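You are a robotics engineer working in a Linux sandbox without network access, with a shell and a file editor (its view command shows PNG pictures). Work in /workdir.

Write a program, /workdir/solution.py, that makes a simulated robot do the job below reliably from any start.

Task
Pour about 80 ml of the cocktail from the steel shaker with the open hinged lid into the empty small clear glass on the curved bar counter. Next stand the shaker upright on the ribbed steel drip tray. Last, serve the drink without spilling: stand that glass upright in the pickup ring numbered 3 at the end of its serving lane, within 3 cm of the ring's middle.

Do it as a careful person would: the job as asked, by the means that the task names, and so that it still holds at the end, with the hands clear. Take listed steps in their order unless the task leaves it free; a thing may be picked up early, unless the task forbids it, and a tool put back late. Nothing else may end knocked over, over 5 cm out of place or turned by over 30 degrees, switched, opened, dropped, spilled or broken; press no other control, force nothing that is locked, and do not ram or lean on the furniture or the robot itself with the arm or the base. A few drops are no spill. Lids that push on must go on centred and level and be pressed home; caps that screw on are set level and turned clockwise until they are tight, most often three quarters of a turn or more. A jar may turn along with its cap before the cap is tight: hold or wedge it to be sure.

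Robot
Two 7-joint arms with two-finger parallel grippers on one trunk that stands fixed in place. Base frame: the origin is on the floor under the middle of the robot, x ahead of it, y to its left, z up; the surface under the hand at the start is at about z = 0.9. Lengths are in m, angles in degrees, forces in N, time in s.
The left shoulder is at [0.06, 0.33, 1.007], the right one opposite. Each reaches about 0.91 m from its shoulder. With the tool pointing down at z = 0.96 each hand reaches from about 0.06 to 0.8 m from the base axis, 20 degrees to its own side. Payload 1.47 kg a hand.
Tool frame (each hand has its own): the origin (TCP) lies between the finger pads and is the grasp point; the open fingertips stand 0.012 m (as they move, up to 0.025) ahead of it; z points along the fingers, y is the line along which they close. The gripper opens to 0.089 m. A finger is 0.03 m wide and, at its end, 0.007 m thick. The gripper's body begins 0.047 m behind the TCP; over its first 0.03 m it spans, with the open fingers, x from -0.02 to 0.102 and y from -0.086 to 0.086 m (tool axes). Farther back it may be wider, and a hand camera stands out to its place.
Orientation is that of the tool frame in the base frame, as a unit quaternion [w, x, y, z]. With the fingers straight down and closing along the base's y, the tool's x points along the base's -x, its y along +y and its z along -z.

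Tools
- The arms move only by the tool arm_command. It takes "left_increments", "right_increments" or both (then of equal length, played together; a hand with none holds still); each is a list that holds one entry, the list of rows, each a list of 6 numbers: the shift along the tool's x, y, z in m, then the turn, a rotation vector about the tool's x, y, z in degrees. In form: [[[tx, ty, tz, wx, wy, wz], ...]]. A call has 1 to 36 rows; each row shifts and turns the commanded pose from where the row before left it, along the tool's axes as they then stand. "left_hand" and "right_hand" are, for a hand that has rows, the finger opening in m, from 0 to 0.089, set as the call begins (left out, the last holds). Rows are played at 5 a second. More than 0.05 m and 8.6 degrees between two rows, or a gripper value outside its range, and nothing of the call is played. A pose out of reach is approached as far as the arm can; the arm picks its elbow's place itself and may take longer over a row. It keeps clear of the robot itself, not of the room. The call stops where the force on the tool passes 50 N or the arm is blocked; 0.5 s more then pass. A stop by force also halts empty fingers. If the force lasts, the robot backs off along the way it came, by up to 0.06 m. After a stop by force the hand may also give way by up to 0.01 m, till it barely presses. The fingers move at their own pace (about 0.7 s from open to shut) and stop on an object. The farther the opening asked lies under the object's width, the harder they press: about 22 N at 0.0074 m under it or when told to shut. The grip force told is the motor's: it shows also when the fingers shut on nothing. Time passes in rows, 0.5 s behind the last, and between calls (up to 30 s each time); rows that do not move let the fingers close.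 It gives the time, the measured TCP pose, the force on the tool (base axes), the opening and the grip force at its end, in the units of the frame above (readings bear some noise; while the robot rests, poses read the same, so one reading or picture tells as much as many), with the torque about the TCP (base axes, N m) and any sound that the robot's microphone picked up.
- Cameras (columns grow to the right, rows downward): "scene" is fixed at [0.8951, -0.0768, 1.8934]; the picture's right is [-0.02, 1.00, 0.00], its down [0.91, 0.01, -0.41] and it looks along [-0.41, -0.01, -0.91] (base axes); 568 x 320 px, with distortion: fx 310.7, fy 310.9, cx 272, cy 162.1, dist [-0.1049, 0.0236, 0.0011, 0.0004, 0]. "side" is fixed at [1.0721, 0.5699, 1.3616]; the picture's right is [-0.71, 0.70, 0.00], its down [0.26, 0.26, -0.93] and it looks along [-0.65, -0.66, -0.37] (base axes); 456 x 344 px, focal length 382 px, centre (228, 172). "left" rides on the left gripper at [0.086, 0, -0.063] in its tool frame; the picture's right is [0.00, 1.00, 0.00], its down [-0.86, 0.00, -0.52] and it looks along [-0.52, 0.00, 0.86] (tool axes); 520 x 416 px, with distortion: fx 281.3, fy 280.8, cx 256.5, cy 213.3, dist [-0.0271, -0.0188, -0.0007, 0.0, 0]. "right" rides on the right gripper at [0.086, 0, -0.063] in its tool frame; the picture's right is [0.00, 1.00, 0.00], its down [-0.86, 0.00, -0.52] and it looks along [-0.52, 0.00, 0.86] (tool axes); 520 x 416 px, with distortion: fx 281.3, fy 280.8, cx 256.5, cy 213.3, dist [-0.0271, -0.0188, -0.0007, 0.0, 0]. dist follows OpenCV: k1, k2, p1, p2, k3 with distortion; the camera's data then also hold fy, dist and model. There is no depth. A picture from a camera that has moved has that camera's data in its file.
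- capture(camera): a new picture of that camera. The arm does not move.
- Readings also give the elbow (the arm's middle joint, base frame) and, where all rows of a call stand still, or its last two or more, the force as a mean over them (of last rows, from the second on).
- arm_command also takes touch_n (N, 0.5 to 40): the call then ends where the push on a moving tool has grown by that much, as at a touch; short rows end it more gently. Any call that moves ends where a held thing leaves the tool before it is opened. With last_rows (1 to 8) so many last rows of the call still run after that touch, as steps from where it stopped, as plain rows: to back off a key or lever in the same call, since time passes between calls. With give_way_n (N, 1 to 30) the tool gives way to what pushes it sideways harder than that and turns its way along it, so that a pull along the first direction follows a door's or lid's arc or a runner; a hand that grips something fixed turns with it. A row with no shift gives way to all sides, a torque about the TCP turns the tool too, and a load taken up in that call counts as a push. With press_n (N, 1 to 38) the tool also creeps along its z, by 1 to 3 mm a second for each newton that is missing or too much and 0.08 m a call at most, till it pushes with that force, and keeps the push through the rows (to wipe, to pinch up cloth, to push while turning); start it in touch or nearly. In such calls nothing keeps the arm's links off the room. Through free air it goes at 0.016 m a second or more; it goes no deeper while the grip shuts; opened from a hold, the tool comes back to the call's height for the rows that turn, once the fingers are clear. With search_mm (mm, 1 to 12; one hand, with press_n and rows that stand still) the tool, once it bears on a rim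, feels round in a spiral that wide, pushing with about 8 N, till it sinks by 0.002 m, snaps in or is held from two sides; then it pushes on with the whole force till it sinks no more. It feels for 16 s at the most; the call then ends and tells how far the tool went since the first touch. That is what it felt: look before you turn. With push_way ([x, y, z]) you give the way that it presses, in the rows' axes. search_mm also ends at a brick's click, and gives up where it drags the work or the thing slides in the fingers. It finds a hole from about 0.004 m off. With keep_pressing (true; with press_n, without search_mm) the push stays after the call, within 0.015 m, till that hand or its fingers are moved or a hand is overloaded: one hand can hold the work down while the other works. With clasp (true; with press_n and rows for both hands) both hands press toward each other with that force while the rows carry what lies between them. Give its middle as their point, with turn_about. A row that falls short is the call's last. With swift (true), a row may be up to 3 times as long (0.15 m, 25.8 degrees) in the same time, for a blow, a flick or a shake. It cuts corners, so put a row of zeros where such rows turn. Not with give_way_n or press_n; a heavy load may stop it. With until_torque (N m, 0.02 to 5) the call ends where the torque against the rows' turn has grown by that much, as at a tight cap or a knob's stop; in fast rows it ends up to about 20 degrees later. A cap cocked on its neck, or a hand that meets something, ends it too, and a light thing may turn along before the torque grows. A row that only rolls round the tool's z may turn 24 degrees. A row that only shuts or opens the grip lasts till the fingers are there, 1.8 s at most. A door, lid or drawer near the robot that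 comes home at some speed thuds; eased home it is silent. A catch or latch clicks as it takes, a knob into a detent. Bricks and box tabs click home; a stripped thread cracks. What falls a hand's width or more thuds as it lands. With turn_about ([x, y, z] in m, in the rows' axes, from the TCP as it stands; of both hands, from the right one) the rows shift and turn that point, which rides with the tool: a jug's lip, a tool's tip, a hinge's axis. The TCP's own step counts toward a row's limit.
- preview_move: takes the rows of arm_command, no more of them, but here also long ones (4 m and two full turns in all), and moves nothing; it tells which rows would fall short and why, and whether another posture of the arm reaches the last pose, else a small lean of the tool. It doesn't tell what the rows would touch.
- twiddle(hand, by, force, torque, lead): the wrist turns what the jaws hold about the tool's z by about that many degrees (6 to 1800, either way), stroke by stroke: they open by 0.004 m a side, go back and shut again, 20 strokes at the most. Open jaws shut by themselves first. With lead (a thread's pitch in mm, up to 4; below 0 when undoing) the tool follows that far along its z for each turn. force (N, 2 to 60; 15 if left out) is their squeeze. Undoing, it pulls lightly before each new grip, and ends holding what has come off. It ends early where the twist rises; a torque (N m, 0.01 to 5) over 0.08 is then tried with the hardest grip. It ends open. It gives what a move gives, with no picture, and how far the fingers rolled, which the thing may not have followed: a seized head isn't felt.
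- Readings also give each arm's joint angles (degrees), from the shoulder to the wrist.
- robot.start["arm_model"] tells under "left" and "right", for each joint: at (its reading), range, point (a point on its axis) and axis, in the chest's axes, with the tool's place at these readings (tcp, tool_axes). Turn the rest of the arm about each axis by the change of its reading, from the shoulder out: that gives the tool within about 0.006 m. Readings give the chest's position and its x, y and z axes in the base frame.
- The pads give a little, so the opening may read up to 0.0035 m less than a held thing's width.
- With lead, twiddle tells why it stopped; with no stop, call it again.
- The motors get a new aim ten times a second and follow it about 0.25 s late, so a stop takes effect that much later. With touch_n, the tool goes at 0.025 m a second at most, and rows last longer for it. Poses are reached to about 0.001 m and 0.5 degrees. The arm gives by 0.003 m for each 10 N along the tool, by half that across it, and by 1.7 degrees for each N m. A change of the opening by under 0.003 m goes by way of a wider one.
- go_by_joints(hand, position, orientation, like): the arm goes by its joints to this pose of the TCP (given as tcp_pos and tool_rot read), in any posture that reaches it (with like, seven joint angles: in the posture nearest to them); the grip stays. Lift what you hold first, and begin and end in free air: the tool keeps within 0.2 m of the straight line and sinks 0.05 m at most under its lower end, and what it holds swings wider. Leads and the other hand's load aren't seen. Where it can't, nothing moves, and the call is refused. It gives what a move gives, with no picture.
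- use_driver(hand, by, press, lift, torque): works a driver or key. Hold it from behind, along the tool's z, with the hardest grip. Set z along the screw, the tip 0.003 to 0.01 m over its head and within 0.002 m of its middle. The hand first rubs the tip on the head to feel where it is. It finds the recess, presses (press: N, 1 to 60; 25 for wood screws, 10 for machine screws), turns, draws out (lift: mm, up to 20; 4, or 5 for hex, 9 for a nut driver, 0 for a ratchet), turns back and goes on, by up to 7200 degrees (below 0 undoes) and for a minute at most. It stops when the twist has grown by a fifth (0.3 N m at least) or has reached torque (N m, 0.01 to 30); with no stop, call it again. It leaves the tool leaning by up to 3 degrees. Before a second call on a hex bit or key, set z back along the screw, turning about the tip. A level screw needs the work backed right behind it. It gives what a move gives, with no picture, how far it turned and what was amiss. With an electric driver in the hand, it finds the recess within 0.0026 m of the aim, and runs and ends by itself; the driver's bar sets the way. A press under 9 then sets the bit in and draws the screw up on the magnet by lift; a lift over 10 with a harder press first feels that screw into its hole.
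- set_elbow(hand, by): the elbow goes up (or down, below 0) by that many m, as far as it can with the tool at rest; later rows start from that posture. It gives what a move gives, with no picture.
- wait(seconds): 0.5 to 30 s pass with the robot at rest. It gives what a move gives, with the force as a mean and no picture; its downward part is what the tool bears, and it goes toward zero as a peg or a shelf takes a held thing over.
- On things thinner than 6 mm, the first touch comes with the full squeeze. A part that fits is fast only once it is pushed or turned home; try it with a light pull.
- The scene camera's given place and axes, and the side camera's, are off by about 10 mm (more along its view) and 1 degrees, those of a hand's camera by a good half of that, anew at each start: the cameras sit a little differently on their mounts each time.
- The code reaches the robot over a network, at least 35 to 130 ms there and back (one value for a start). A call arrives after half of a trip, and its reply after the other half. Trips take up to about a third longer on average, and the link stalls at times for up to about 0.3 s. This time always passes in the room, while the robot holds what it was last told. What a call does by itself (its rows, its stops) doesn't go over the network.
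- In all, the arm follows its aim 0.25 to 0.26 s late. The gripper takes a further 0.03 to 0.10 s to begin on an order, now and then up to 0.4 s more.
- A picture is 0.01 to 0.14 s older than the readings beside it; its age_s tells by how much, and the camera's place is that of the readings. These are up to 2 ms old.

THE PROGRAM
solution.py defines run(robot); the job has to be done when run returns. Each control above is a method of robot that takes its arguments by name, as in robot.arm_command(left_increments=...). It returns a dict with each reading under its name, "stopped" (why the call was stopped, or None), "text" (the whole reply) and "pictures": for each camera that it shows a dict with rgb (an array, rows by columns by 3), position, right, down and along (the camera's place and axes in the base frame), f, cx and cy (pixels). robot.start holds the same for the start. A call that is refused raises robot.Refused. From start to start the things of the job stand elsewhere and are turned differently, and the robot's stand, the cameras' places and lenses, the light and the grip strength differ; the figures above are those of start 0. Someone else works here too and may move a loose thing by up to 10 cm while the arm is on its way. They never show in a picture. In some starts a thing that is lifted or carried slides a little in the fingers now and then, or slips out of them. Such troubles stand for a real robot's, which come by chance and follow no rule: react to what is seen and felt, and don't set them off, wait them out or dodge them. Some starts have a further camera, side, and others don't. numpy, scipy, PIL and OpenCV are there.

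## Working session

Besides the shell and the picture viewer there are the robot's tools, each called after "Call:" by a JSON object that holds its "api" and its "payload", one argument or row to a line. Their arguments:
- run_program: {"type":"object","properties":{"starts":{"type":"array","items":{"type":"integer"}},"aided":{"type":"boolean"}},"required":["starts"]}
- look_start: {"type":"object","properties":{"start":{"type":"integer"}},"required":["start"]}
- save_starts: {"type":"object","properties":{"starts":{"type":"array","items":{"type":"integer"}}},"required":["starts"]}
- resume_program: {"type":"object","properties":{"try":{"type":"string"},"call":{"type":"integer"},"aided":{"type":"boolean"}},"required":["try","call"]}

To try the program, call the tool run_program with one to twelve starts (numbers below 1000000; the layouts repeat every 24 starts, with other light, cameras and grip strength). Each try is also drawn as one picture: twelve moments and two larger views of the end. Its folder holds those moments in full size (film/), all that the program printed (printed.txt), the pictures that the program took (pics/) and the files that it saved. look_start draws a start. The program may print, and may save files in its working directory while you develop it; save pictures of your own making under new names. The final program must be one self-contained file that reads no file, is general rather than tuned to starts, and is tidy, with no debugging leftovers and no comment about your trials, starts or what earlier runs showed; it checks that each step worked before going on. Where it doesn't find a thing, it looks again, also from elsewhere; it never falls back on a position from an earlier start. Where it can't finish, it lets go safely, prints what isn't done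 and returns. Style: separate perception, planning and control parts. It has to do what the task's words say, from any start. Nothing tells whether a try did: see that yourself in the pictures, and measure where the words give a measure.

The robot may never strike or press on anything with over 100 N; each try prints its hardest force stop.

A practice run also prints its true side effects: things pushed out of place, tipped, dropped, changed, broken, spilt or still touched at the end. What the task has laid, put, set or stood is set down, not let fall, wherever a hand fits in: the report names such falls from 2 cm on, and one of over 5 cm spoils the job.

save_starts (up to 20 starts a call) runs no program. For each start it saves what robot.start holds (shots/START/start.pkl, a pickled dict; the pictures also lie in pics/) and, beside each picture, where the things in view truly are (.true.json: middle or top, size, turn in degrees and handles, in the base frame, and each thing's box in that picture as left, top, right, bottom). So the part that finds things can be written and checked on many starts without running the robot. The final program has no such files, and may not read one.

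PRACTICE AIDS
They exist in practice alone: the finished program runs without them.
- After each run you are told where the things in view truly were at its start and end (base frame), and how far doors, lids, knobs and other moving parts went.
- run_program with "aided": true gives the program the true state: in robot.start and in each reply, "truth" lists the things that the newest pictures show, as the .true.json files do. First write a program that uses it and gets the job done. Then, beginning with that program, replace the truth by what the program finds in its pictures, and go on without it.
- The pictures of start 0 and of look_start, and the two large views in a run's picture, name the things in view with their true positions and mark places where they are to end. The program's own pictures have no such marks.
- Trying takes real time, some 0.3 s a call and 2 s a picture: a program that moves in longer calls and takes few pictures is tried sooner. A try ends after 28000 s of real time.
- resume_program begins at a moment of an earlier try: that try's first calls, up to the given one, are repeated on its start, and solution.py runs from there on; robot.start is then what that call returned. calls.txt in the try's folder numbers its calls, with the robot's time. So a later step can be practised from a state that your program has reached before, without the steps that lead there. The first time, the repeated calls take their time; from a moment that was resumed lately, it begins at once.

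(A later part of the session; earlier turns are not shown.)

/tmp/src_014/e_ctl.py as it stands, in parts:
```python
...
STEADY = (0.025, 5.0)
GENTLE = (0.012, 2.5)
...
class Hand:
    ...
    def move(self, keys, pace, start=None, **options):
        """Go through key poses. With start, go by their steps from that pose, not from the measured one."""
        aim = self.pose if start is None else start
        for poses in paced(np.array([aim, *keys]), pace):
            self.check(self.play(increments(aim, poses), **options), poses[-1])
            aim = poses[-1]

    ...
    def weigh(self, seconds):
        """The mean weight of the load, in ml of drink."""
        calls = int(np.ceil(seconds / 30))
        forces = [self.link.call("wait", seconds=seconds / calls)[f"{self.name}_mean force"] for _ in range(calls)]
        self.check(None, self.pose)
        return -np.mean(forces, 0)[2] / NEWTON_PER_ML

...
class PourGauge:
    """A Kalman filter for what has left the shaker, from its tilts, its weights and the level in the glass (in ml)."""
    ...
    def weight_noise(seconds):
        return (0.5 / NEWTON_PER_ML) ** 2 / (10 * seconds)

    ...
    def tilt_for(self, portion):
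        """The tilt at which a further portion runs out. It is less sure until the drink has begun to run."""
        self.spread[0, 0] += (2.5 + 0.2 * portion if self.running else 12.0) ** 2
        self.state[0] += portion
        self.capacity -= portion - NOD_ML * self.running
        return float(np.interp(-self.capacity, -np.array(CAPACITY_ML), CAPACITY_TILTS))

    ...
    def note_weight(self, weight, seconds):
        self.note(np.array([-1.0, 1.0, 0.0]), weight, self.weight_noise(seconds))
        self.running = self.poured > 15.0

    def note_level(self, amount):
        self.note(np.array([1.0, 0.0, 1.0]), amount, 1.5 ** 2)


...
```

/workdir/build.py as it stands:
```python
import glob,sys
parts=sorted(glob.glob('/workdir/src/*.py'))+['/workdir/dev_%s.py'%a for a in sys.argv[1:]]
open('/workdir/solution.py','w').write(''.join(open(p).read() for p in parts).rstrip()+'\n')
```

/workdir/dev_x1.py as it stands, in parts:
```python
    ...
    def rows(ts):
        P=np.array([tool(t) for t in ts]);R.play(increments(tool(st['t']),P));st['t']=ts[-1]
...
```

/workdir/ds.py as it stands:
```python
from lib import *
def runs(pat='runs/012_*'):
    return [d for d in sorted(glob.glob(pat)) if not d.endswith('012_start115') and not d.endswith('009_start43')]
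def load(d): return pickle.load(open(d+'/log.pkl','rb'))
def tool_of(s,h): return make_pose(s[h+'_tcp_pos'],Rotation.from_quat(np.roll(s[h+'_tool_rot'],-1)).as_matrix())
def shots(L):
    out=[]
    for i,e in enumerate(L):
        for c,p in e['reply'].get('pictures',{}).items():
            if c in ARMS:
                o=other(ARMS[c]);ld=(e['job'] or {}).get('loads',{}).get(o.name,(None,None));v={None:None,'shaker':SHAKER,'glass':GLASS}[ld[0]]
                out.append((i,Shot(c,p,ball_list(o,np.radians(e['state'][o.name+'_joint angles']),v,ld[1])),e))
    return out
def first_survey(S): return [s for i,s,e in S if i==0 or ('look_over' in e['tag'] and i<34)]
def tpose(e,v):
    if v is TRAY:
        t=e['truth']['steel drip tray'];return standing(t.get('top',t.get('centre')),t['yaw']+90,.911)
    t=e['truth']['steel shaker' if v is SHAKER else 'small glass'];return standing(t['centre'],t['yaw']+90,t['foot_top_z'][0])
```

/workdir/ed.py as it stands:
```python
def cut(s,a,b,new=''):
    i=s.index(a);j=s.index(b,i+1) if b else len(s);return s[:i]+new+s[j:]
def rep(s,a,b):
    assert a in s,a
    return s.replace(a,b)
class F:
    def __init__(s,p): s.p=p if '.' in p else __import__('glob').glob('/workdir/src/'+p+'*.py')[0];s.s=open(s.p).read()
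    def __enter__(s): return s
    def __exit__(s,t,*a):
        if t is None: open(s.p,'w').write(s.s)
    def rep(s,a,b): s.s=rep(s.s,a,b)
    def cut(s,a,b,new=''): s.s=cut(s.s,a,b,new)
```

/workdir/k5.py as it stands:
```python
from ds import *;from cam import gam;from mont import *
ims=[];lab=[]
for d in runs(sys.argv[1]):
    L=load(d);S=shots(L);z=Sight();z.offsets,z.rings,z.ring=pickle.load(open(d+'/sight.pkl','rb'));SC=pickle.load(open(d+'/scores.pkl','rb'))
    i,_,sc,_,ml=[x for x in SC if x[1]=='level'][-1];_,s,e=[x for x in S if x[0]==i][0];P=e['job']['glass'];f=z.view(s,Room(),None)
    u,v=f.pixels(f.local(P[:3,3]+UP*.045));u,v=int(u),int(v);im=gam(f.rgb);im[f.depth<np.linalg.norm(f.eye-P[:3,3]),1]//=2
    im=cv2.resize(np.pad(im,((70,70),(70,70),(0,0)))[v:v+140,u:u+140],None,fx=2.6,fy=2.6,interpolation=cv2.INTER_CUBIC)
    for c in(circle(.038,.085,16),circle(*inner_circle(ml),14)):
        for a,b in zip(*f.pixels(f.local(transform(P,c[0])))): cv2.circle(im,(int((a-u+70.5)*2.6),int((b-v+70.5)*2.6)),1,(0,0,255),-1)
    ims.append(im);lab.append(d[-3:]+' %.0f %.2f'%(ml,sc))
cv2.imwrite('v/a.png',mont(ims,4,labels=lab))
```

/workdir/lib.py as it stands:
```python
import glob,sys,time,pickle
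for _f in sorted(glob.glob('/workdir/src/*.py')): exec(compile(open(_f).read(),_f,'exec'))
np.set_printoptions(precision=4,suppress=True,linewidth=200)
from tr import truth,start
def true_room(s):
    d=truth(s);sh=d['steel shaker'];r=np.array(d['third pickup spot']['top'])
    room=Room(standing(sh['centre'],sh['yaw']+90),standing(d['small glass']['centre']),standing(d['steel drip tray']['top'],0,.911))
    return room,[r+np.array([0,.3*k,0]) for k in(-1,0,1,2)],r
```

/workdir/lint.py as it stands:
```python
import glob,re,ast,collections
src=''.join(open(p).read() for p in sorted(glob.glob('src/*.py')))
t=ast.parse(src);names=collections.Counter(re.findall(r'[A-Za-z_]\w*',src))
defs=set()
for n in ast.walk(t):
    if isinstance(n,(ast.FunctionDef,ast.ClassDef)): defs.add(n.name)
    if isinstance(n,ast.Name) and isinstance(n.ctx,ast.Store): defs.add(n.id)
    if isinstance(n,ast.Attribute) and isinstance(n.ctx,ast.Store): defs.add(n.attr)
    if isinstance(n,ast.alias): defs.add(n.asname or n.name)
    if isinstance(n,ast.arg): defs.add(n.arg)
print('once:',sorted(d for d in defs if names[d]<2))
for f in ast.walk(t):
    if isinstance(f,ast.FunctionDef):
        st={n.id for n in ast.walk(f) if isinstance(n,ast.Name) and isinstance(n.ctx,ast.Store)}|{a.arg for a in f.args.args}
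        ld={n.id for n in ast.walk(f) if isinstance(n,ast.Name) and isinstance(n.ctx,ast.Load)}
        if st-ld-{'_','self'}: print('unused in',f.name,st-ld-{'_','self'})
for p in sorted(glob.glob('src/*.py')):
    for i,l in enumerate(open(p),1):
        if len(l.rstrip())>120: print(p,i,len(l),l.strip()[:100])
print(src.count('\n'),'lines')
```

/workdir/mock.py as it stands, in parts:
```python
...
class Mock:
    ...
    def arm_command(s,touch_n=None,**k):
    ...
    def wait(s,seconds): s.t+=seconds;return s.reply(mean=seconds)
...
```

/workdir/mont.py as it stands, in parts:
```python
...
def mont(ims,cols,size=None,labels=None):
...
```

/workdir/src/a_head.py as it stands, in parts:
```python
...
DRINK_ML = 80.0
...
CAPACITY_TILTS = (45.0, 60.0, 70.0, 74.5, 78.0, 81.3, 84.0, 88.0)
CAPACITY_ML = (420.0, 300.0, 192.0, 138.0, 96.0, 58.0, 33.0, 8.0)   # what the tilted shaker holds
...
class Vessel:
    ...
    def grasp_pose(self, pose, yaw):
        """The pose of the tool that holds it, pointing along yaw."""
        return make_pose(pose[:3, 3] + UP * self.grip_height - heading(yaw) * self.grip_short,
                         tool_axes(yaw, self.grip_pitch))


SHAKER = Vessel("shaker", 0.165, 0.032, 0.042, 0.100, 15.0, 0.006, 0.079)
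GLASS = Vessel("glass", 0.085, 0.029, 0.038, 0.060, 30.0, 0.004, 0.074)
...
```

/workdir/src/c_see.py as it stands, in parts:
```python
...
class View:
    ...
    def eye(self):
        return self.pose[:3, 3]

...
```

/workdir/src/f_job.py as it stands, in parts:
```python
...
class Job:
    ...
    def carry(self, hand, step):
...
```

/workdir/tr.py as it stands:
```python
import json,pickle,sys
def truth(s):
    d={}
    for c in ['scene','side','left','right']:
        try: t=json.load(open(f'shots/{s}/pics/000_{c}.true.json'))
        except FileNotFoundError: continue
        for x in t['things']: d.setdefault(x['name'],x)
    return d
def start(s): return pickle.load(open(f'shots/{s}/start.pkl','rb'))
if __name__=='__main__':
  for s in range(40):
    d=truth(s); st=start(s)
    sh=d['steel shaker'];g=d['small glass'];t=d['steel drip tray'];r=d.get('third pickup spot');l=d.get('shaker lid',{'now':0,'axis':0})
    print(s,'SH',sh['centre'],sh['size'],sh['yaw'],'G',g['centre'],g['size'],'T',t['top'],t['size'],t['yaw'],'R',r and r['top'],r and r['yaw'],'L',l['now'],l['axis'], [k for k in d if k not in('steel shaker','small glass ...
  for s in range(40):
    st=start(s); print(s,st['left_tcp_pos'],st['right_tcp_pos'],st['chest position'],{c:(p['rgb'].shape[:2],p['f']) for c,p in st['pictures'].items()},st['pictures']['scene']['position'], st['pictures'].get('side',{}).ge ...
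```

View /workdir/runs/015_start212/film.png

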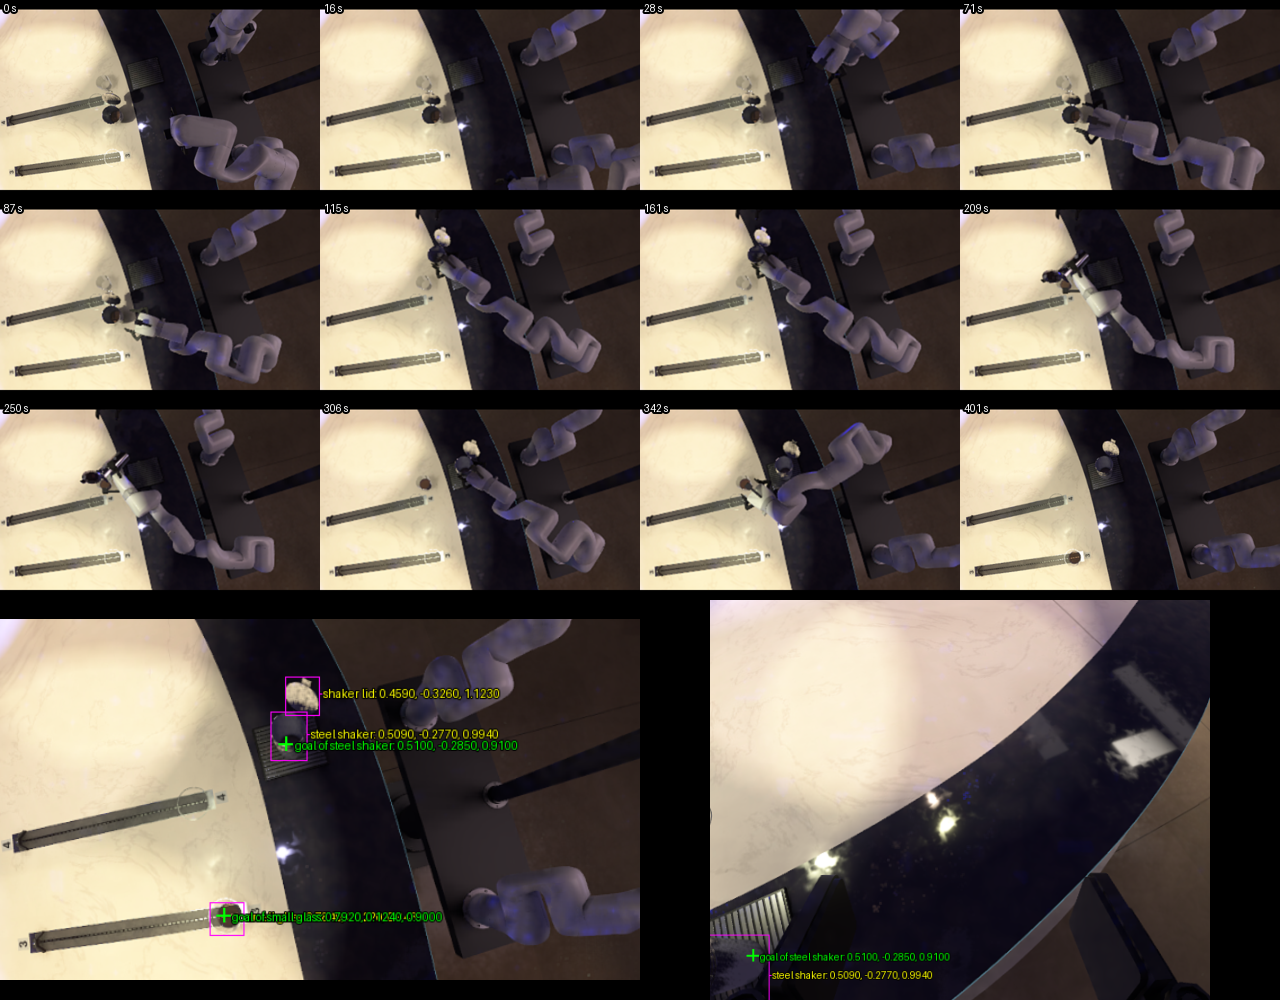

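```bash
cd /workdir && export OMP_NUM_THREADS=1 && cat > q5.py <<'E'
from ds import *;from cam import gam;from mont import *
ims=[];lab=[]
for d in runs(sys.argv[1]):
    txt=open(d+'/printed.txt').read()
    L=load(d);SC=pickle.load(open(d+'/scores.pkl','rb'));rows=[];S={i:s for i,s,e in shots(L)}
    for i,t,sc,_,G in SC:
        if t!='held': continue
        e=L[i];h=e['args']['camera'];v={'shaker':SHAKER,'glass':GLASS}[e['job']['loads'][h][0]];pr=np.linalg.inv(v.grasp_pose(np.eye(4),0.));s=e['state'];P=tool_of(s,h)@G
        lean=np.degrees(np.arccos(min(G[:3,2]@pr[:3,2],1)));dz=(G[:3,3]-pr[:3,3])@pr[:3,2]
        flag=lean>7 or abs(dz)>.008
        rows.append((flag,'   %d %s %s sc%.2f lean %.0f dz %.0f footz %.0f w%.4f F%s %s'%(i,v.name,h,sc,lean,dz*1e3,(P[2,3]-.9)*1e3,s[h+'_grip_width'],np.round(s[h+'_contact_force'],1),e['tag'][-36:-15])))
        if flag and v is GLASS and 'free_hand' not in e['tag']: ims.append(gam(S[i].picture['rgb'],.7));lab.append('%s %d'%(d[-3:],i))
    if any(f for f,_ in rows):
        print(d)
        for k,(f,r) in enumerate(rows):
            if f or k+1<len(rows) and rows[k+1][0]: print(r)
cv2.imwrite('v/a.png',mont(ims[:12],3,(416,333),lab[:12]))
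E
python q5.py 'runs/01[345]_*'
```

```text
runs/013_start125
   50 shaker left sc0.47 lean 14 dz 11 footz 38 w0.0790 F[-0.2  0.  -3.6] pick_up>check_grip
   79 shaker left sc0.40 lean 1 dz -1 footz 27 w0.0801 F[ 0.1  1.  -3.7] pick_up>check_grip
   87 shaker left sc0.66 lean 15 dz 9 footz 43 w0.0801 F[ 0.4  0.3 -3.2] pour>check_grip
   88 shaker left sc0.67 lean 15 dz 10 footz 43 w0.0801 F[ 0.4  0.3 -3.2] recover>free_hand
   117 shaker left sc0.70 lean 2 dz -9 footz 18 w0.0789 F[ 1.  -0.1 -3.4] pick_up>check_grip
   125 shaker left sc0.64 lean 3 dz -9 footz 32 w0.0789 F[-0.1 -0.2 -3.2] pour>check_grip
   129 shaker left sc0.66 lean 3 dz -9 footz 77 w0.0789 F[ 0.5  0.1 -2.5] pour>tip>check_grip
   135 shaker left sc0.60 lean 4 dz -8 footz 118 w0.0789 F[ 0.3  0.7 -3.1] pour>tip>check_grip
   140 shaker left sc0.63 lean 3 dz -9 footz 123 w0.0789 F[-0.7  0.1 -2. ] pour>tip>check_grip
   147 shaker left sc0.61 lean 3 dz -9 footz 34 w0.0789 F[ 0.  -0.1 -2.9] pour>check_grip
   155 shaker left sc0.62 lean 3 dz -9 footz 33 w0.0789 F[ 0.2  1.2 -2.7] carry>check_grip
runs/013_start135
   92 shaker right sc0.63 lean 1 dz 1 footz 35 w0.0779 F[-0.2  1.3 -2.8] carry>check_grip
   124 glass left sc0.59 lean 2 dz -14 footz 13 w0.0773 F[ 0.   0.1 -3. ] pick_up>check_grip
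   125 glass left sc0.61 lean 1 dz -14 footz 13 w0.0773 F[ 0.   0.1 -3. ] recover>free_hand
   149 glass left sc0.59 lean 1 dz -1 footz 28 w0.0750 F[ 0.  -0.1 -2.1] pick_up>check_grip
   151 glass left sc0.49 lean 2 dz -27 footz 2 w0.0759 F[-0.3 -1.2  4.8] carry>check_grip
   152 glass left sc0.49 lean 2 dz -27 footz 2 w0.0759 F[-0.3 -1.2  4.8] recover>free_hand
runs/013_start138
   46 shaker right sc0.44 lean 18 dz 13 footz 40 w0.0796 F[ 0.9  0.  -3.1] pick_up>check_grip
   47 shaker right sc0.42 lean 18 dz 13 footz 40 w0.0796 F[ 0.9  0.  -3.1] recover>free_hand
   69 shaker right sc0.57 lean 2 dz -27 footz 1 w0.0808 F[ 0.2 -0.8 -3. ] pick_up>check_grip
   70 shaker right sc0.55 lean 2 dz -27 footz 1 w0.0808 F[ 0.2 -0.8 -3. ] recover>free_hand
   92 shaker right sc0.47 lean 1 dz -18 footz 9 w0.0803 F[ 0.5  0.3 -3.3] pick_up>check_grip
   93 shaker right sc0.48 lean 1 dz -18 footz 9 w0.0803 F[ 0.5  0.3 -3.3] recover>free_hand
   115 shaker right sc0.48 lean 18 dz 13 footz 41 w0.0787 F[ 0.5  0.7 -2.9] pick_up>check_grip
   116 shaker right sc0.48 lean 18 dz 13 footz 41 w0.0787 F[ 0.5  0.7 -2.9] recover>free_hand
runs/013_start142
   45 shaker right sc0.67 lean 2 dz -17 footz 11 w0.0809 F[ 0.8 -0.1 -3.3] pick_up>check_grip
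   46 shaker right sc0.68 lean 2 dz -17 footz 11 w0.0809 F[ 0.8 -0.1 -3.3] recover>free_hand
runs/014_start205
   44 shaker right sc0.39 lean 3 dz -23 footz 6 w0.0820 F[ 1.  -0.5 -3.5] pick_up>check_grip
   45 shaker right sc0.38 lean 4 dz -23 footz 6 w0.0820 F[ 1.  -0.5 -3.5] recover>free_hand
runs/014_start209
   50 shaker left sc0.47 lean 3 dz -25 footz 1 w0.0829 F[ 0.5  0.8 -2.3] pick_up>check_grip
   51 shaker left sc0.45 lean 3 dz -25 footz 1 w0.0829 F[ 0.5  0.8 -2.3] recover>free_hand
   145 glass right sc0.55 lean 1 dz 0 footz 29 w0.0739 F[ 0.   0.8 -1.8] pick_up>check_grip
   147 glass right sc0.38 lean 6 dz -23 footz 0 w0.0757 F[-1.5 -2.1  3.4] carry>check_grip
   148 glass right sc0.38 lean 6 dz -23 footz 0 w0.0757 F[-1.5 -2.1  3.4] recover>free_hand
runs/015_start212
   130 glass right sc0.47 lean 2 dz -0 footz 27 w0.0738 F[-0.1 -0.2 -2. ] pick_up>check_grip
   132 glass right sc0.30 lean 4 dz -23 footz 3 w0.0762 F[-0.8 -1.8  3.4] carry>check_grip
   133 glass right sc0.27 lean 5 dz -24 footz 2 w0.0762 F[-0.8 -1.8  3.4] recover>free_hand
runs/015_start216
   47 glass right sc0.48 lean 3 dz 1 footz 28 w0.0742 F[ 0.2 -0.5 -1.6] pick_up>check_grip
   49 glass right sc0.42 lean 5 dz 10 footz 31 w0.0724 F[-0.3  0.9 -1.5] carry>check_grip
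runs/015_start218
   127 glass left sc0.69 lean 1 dz 1 footz 28 w0.0742 F[-0.4 -0.5 -2.2] pick_up>check_grip
   129 glass left sc0.35 lean 1 dz -24 footz 2 w0.0760 F[-0.7  2.8  4.4] carry>check_grip
   130 glass left sc0.39 lean 1 dz -24 footz 1 w0.0760 F[-0.7  2.8  4.4] recover>free_hand
runs/015_start222
   85 shaker left sc0.57 lean 2 dz -3 footz 35 w0.0787 F[ 0.  -0.1 -2.9] pour>check_grip
   90 shaker left sc0.38 lean 4 dz 9 footz 47 w0.0771 F[-0.5  0.7 -2.8] carry>check_grip
runs/015_start234
   121 shaker right sc0.62 lean 2 dz -1 footz 34 w0.0794 F[-0.1 -0.1 -2.3] carry>check_grip
   156 glass right sc0.51 lean 1 dz -9 footz 19 w0.0769 F[-0.3  0.  -2. ] pick_up>check_grip
   158 glass right sc0.47 lean 1 dz -9 footz 22 w0.0769 F[ 0.6  0.1 -1.1] carry>check_grip
```

View /workdir/v/a.png

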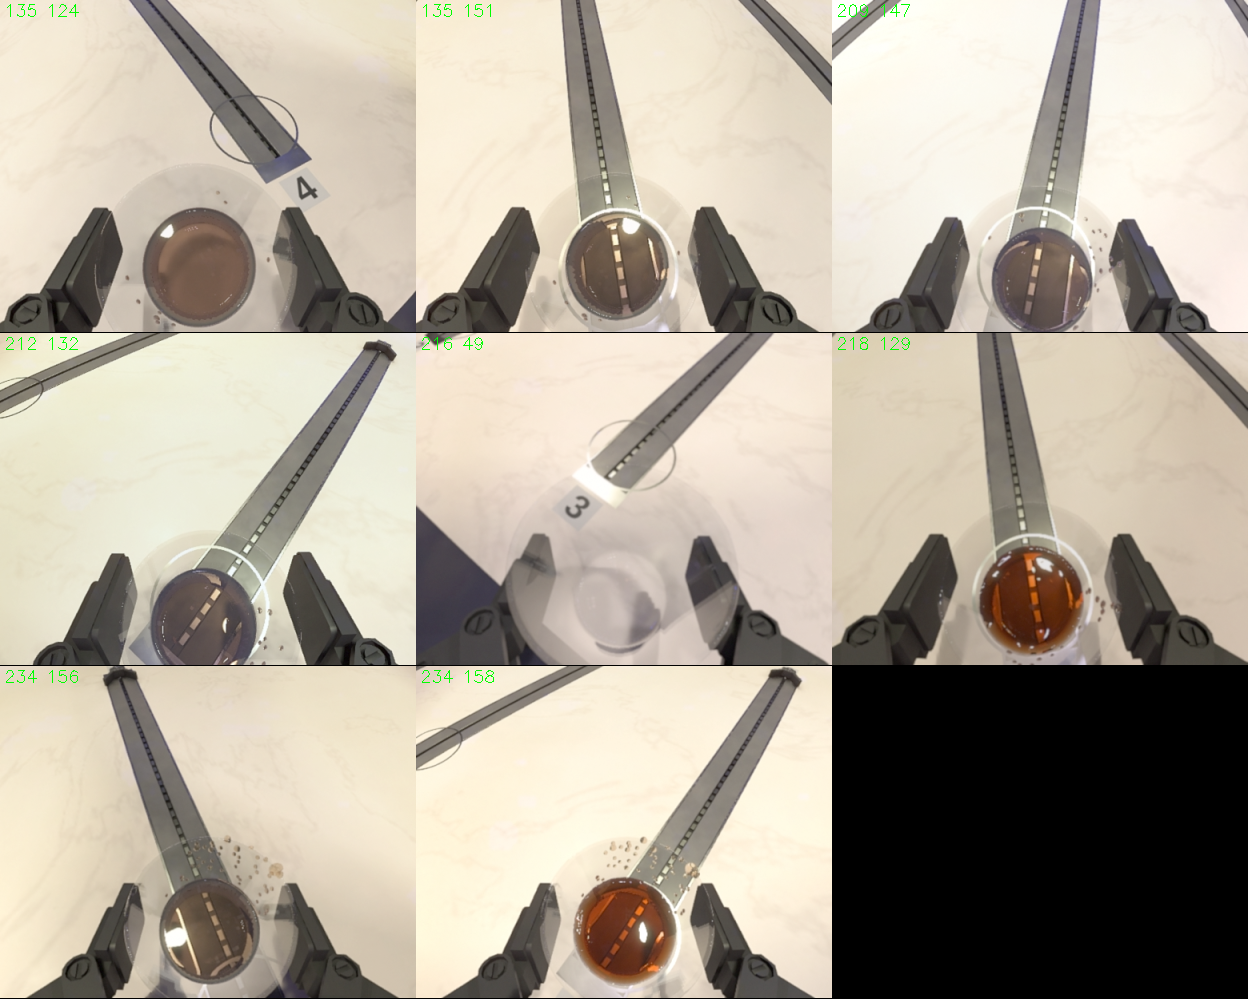

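```bash
cd /workdir && export OMP_NUM_THREADS=1 && sed -n 127,134p runs/015_start212/calls.txt | cut -c1-200; python - <<'E'
import pickle,numpy as np
L=pickle.load(open('runs/015_start212/log.pkl','rb'));R=L[131]['args']['right_increments']
print(len(R[0]),L[134]['reply']['stopped'])
open('solution.py','w').write('''ROWS=%r
def run(robot):
    r=robot.arm_command(right_increments=ROWS,touch_n=4.0)
    print({k:v for k,v in r.items() if k.startswith('right') or k in('stopped','time_s')})
    r=robot.wait(seconds=1)
    print({k:v for k,v in r.items() if k.startswith('right') or k in('stopped','time_s')})
'''%(np.round(R,6).tolist(),))
E
```

```text
127 360.4 s arm_command
128 362.2 s arm_command
129 364.2 s arm_command
130 364.3 s capture
131 375.0 s arm_command
132 375.0 s capture
133 380.4 s capture
134 387.2 s arm_command
22 stopped in row 4 (right hand): the force on the tool changed by as much as was asked; the commanded pose now lies on the row's line, as far along as the tool got
```

Call:
{"api": "resume_program", "payload": {
  "try": "runs/015_start212",
  "call": 130,
  "aided": true
}}

```text
start 212: the program ran to its end; ended at 378 s after 2 calls; force stops 0; side effects: small glass is still touched; picture: runs/016_start212/film.png
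truly, at the start (base frame, m): steel shaker middle [0.722, -0.085, 0.983], turned 156.0 degrees; small glass middle [0.74, -0.275, 0.943], turned 127.0 degrees; steel drip tray top [0.51, -0.285, 0.91], turned -90.0 degrees; third pickup spot top [0.792, 0.124, 0.9], turned 174.0 degrees; shaker lid middle [0.693, -0.15, 1.112], turned to 115.2 degrees (shut 0.0, open 120.0)
truly, at the end (base frame, m): steel shaker middle [0.51, -0.276, 0.994], turned 132.0 degrees; small glass middle [0.742, -0.224, 0.943], turned 136.0 degrees; steel drip tray top [0.51, -0.285, 0.91], turned -90.0 degrees; third pickup spot top [0.792, 0.124, 0.9], turned 174.0 degrees; steel drip tray middle [0.51, -0.285, 0.905], turned -90.0 degrees; shaker lid middle [0.457, -0.323, 1.123], turned to 114.0 degrees (shut 0.0, open 120.0)
truly, parts that move: shaker lid turns from 0 (shut) to 120 (open) degrees: 115.2 at the start, 113.6 to 116.6 on the way, 114 at the end
{'stopped': "stopped in row 5 (right hand): the force on the tool changed by as much as was asked; the commanded pose now lies on the row's line, as far along as the tool got", 'time_s': 376.4, 'right_tcp_pos': [0.7442, -0.2266, 0.9882], 'right_tool_rot': [0.189, 0.803, -0.323, 0.465], 'right_contact_force': [0.0, 0.4, 0.3], 'right_moment': [0.11, 0.01, 0.01], 'right_grip_width': 0.0755, 'right_grip_force': 28.4, 'right_joint angles': [49.9, 34.4, -38.1, 92.4, -52.5, 42.8, 101.0], 'right_elbow': [0.2141, -0.1985, 1.2216], "right joints allow a turn about the tool's z of": [140.0, -280.0]}
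{'stopped': None, 'time_s': 378.0, 'right_tcp_pos': [0.7443, -0.2268, 0.9881], 'right_tool_rot': [0.186, 0.804, -0.32, 0.465], 'right_contact_force': [1.3, -0.6, 3.0], 'right_mean force': [0.43, 0.21, 1.7], 'right_moment': [0.11, -0.03, -0.03], 'right_grip_width': 0.0755, 'right_grip_force': 27.6, 'right_joint angles': [49.9, 34.2, -38.2, 92.8, -52.8, 42.1, 101.0], 'right_elbow': [0.2158, -0.1983, 1.2256]}
```

```bash
cd /workdir && export OMP_NUM_THREADS=1 && python - <<'E'
from ed import F
with F('e') as f:
    f.rep('''    def check(self, stopped, aim):''','''    def carry(self, keys):
        """Lift the load to the first key pose; go through the others, and stop if it touches anything."""
        self.move(keys[:1], GENTLE)
        self.move(keys[1:], STEADY, touch_n=CARRY_FEEL_N)

    def check(self, stopped, aim):''')
    f.rep('NOD_ML = 3.5 ','''FEEL_N = 3.0                    # a touch of this force stops a hand that nears a thing
CARRY_FEEL_N = 4.0
NOD_ML = 3.5 ''')
with F('f') as f:
    f.rep('FEEL_N = 3.0                    # a touch of this force stops a hand that nears a thing\n','')
    f.rep('hand.move(route.legs["bring"], STEADY)','hand.carry(route.legs["bring"])')
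    f.rep('hand.move(route.legs["carry"], STEADY)','hand.carry(route.legs["carry"])')
    f.rep('MOST_ATTEMPTS = 12','MOST_ATTEMPTS = 16')
E
python k5.py 'runs/015_*'; cp v/a.png v/b.png; cat > q6.py <<'E'
from ds import *;from cam import gam;from mont import *
ims=[];lab=[]
for d in runs(sys.argv[1]):
    L=load(d);S=[x for x in shots(L) if 'tip>check_grip' in x[2]['tag']];i,s,e=S[-1];ims.append(gam(s.picture['rgb'],.7));lab.append(d[-3:]+' %d'%i)
cv2.imwrite('v/a.png',mont(ims,4,(390,312),lab))
E
python q6.py 'runs/015_*'
```

```text
(no output)
```

View /workdir/v/b.png

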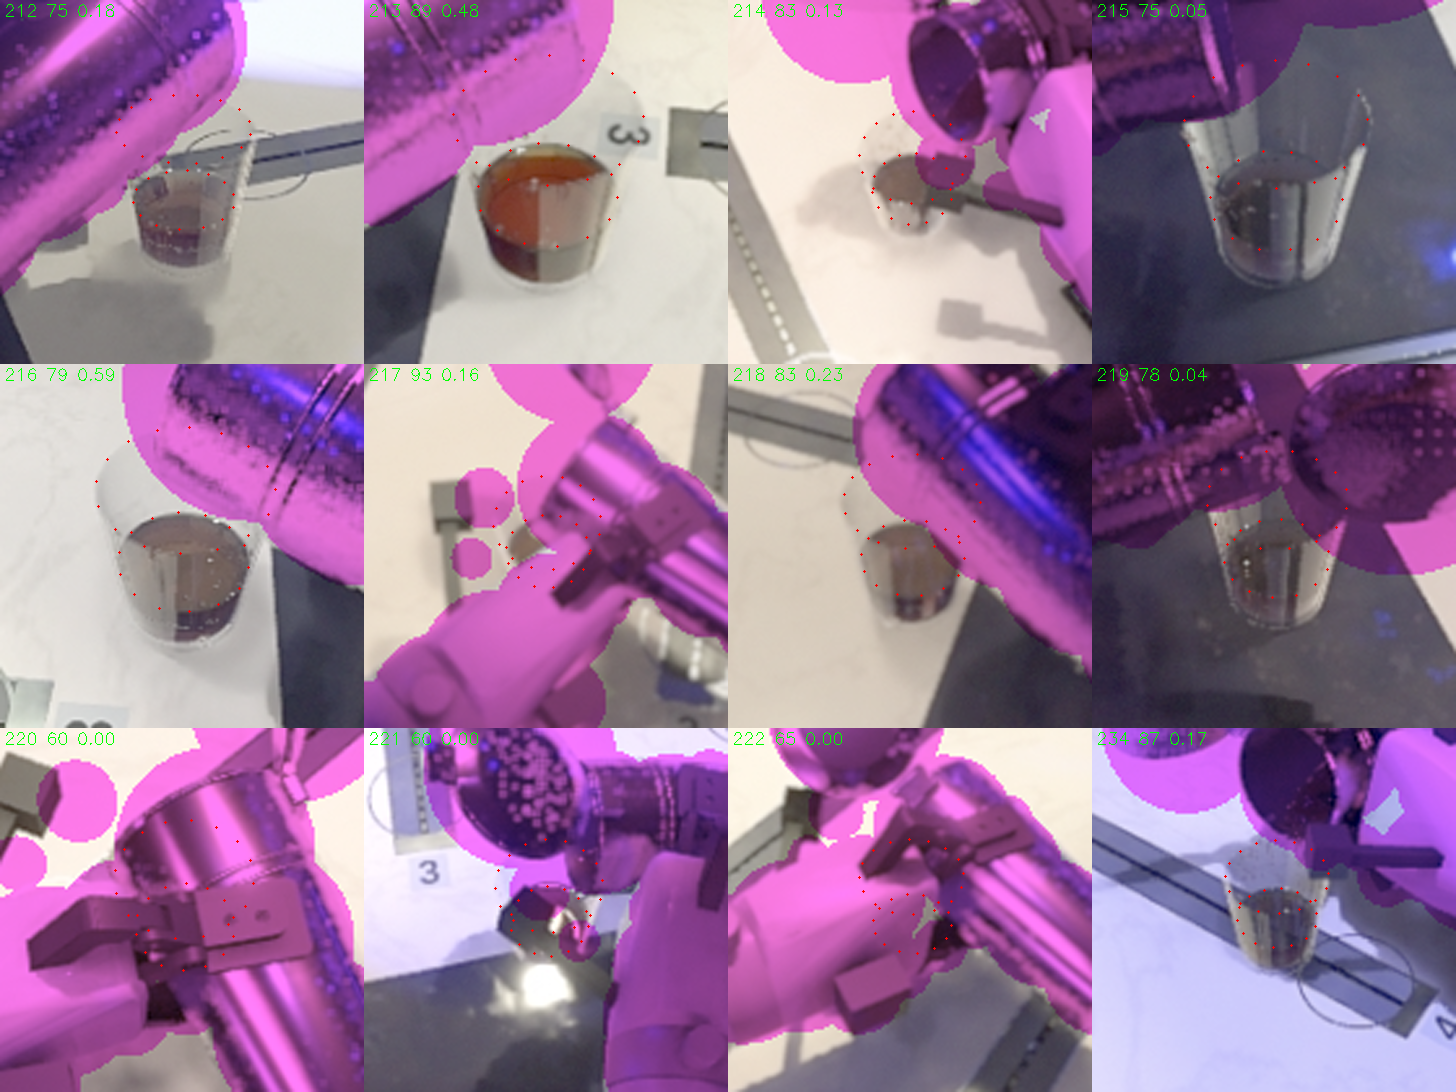

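View /workdir/v/a.png

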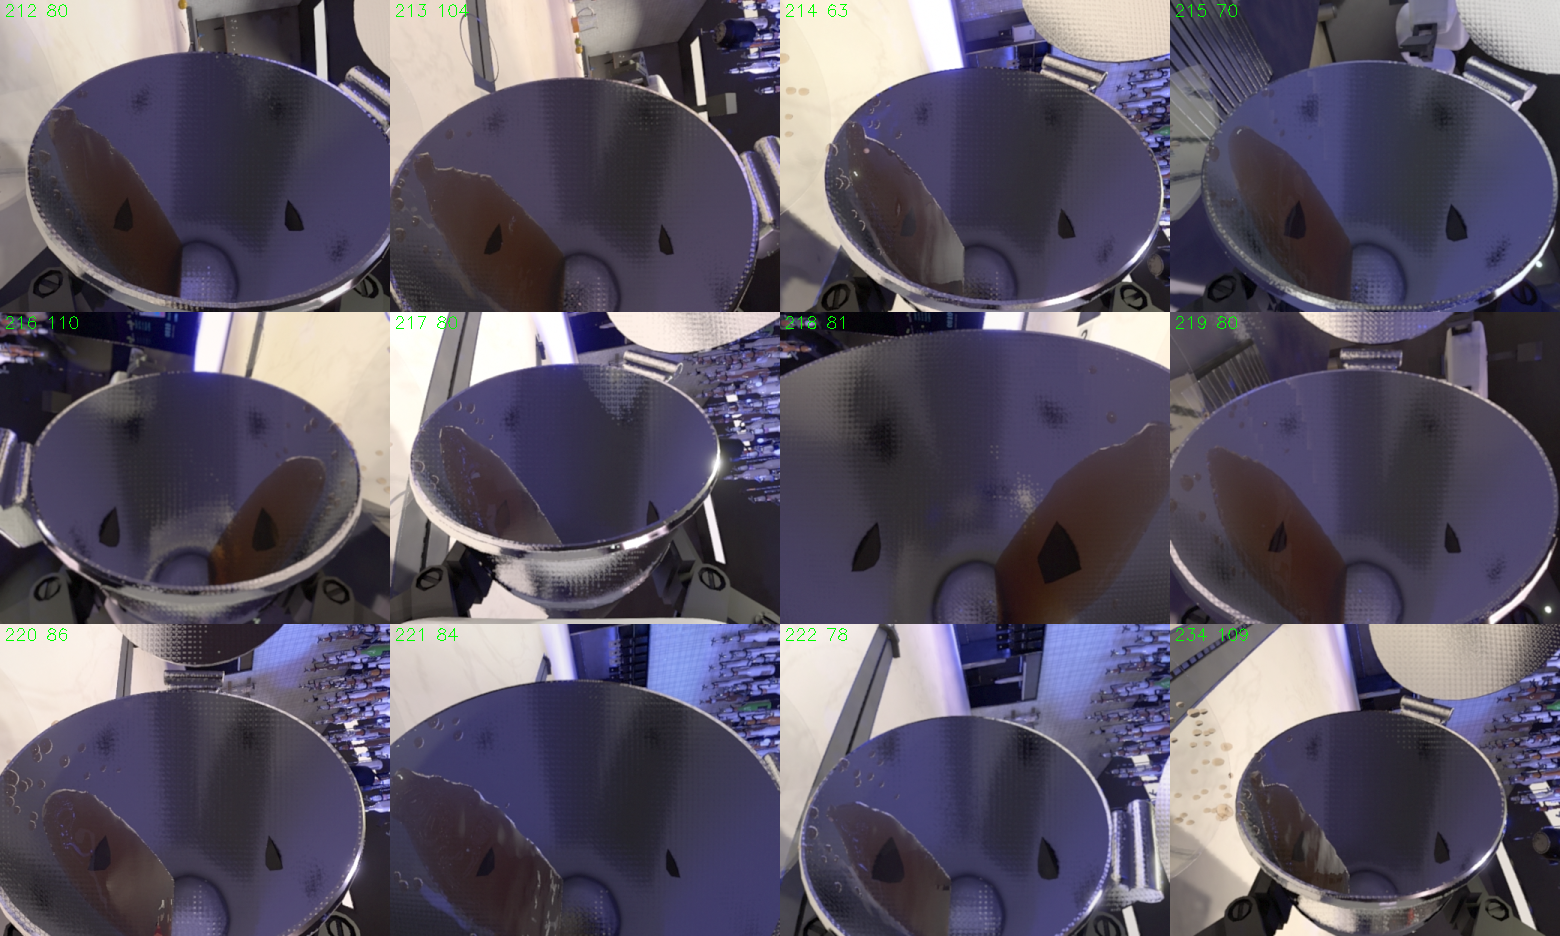

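```bash
cd /workdir && export OMP_NUM_THREADS=1 && cat > q7.py <<'E'
from lib import *
rng=np.random.default_rng(0)
def trial(tare,T,extra,stop,share,least,level):
    W=lambda w,t:w+rng.normal()*np.sqrt(PourGauge.weight_noise(t))
    g=PourGauge(W(360.5,tare),tare,0.);off=rng.normal(-5,13);p=0;n=0;t=tare;bias=rng.normal(0,3.);steps=0
    while g.poured<=DRINK_ML-stop and n<12:
        tilt=g.tilt_for(max(share*(DRINK_ML-g.poured),least));n+=1
        ideal=137.5-np.interp(tilt,CAPACITY_TILTS,CAPACITY_ML)+off+3.5*(n-1)+rng.normal(0,3.5)
        p=max(p,ideal);g.note_weight(W(360.5-p,T),T);t+=T+10
        if level and g.poured>30: g.note_level(p+bias+rng.normal(0,2.))
        for _ in range(extra):
            if g.poured>DRINK_ML-10 and g.spread[0,0]>2.4**2: g.note_weight(W(360.5-p,15),15);t+=15
    return p,t,n
for cfg in [(45,15,0,3.5,.52,5),(90,15,0,3.5,.52,5),(60,15,2,3.5,.52,5),(90,15,2,3.5,.52,5),(90,15,3,3.,.52,5),(90,30,0,3.,.52,5),(90,30,0,3.,.45,4),(60,30,0,3.,.45,4),(60,20,0,3.,.45,4),(90,30,2,3.,.45,4),(120,30,2,2.5,.45,3)]:
    o=[]
    for level in(0,1):
        R=np.array([trial(*cfg,level) for _ in range(3000)]);e=np.abs(R[:,0]-80)
        o.append('mean %.1f sd %.1f >8: %.1f%% >10: %.1f%% >12: %.2f%% t %.0f n %.1f'%(R[:,0].mean(),R[:,0].std(),(e>8).mean()*100,(e>10).mean()*100,(e>12).mean()*100,R[:,1].mean(),R[:,2].mean()))
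    print(cfg,' | '.join(o))
E
python q7.py
```

```text
(45, 15, 0, 3.5, 0.52, 5) mean 80.1 sd 4.8 >8: 9.5% >10: 3.3% >12: 1.47% t 158 n 4.5 | mean 80.3 sd 4.1 >8: 4.3% >10: 1.7% >12: 0.50% t 158 n 4.5
(90, 15, 0, 3.5, 0.52, 5) mean 80.2 sd 4.5 >8: 7.2% >10: 2.5% >12: 0.87% t 203 n 4.5 | mean 80.4 sd 4.0 >8: 4.7% >10: 1.5% >12: 0.57% t 202 n 4.5
(60, 15, 2, 3.5, 0.52, 5) mean 80.3 sd 4.2 >8: 5.9% >10: 2.1% >12: 0.63% t 230 n 4.5 | mean 80.4 sd 3.8 >8: 4.5% >10: 1.6% >12: 0.53% t 209 n 4.5
(90, 15, 2, 3.5, 0.52, 5) mean 80.3 sd 4.0 >8: 4.2% >10: 1.4% >12: 0.40% t 261 n 4.5 | mean 80.3 sd 3.9 >8: 4.4% >10: 1.7% >12: 0.53% t 218 n 4.5
(90, 15, 3, 3.0, 0.52, 5) mean 80.8 sd 4.0 >8: 5.2% >10: 1.8% >12: 0.60% t 293 n 4.6 | mean 80.8 sd 3.9 >8: 5.5% >10: 1.7% >12: 0.60% t 220 n 4.6
(90, 30, 0, 3.0, 0.52, 5) mean 80.7 sd 4.1 >8: 5.7% >10: 1.8% >12: 0.87% t 273 n 4.6 | mean 80.9 sd 3.9 >8: 5.2% >10: 1.8% >12: 0.70% t 274 n 4.6
(90, 30, 0, 3.0, 0.45, 4) mean 80.2 sd 4.0 >8: 4.4% >10: 1.4% >12: 0.50% t 308 n 5.5 | mean 80.4 sd 3.6 >8: 3.2% >10: 1.0% >12: 0.23% t 309 n 5.5
(60, 30, 0, 3.0, 0.45, 4) mean 80.2 sd 4.1 >8: 5.0% >10: 1.3% >12: 0.37% t 281 n 5.5 | mean 80.3 sd 3.7 >8: 3.7% >10: 1.2% >12: 0.40% t 278 n 5.4
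(60, 20, 0, 3.0, 0.45, 4) mean 80.1 sd 4.2 >8: 5.9% >10: 1.8% >12: 0.53% t 224 n 5.5 | mean 80.4 sd 3.9 >8: 4.0% >10: 1.5% >12: 0.30% t 224 n 5.5
(90, 30, 2, 3.0, 0.45, 4) mean 80.2 sd 3.8 >8: 3.8% >10: 1.1% >12: 0.30% t 376 n 5.4 | mean 80.3 sd 3.6 >8: 3.3% >10: 0.9% >12: 0.27% t 308 n 5.4
(120, 30, 2, 2.5, 0.45, 3) mean 80.5 sd 3.4 >8: 2.5% >10: 0.8% >12: 0.20% t 425 n 5.7 | mean 80.6 sd 3.4 >8: 2.3% >10: 0.8% >12: 0.17% t 352 n 5.8
```

```bash
cd /workdir && export OMP_NUM_THREADS=1 && python - <<'E'
from ed import F
with F('e') as f:
    f.rep('max(0.52 * (DRINK_ML - self.gauge.poured), 5.0)','max(0.48 * (DRINK_ML - self.gauge.poured), 4.0)')
    f.rep('self.gauge.note_weight(self.hand.weigh(15.0), 15.0)','self.gauge.note_weight(self.hand.weigh(WEIGH_SECONDS), WEIGH_SECONDS)')
    f.rep('MOST_ROWS = 36\n','''TARE_SECONDS = 60.0             # the force is noisy, so the shaker is weighed this long before the pour
WEIGH_SECONDS = 25.0            # and this long after each portion
MOST_ROWS = 36
''')
with F('f') as f:
    f.rep('TARE_SECONDS = 45.0             # the full shaker is weighed this long\n','')
E
python lint.py; python build.py aided rec; python mock.py 17 2>&1 | tail -n 12; python build.py rec
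```

```text
once: []
1887 lines
  gauge w0 365: expected 73, weighed 63 -> 66
  gauge w0 365: expected 73, weighed 70 -> 71
  gauge w0 365: expected 75, weighed 71 -> 73
  gauge w0 365: expected 77, weighed 75 -> 76
  gauge w0 365: expected 80, weighed 63 -> 69
  gauge w0 365: expected 74, weighed 69 -> 71
  gauge w0 365: expected 75, weighed 76 -> 76
  gauge w0 365: expected 80, weighed 77 -> 78
t=557 call 139 step glass left  [0.785 0.074 0.9  ] m 0.028
Done: 78 ml served.
sim 626 s, real 28 s, cpu 28 s, 175 calls
worst margin (0.0206, 121, 'left') poured 70
```

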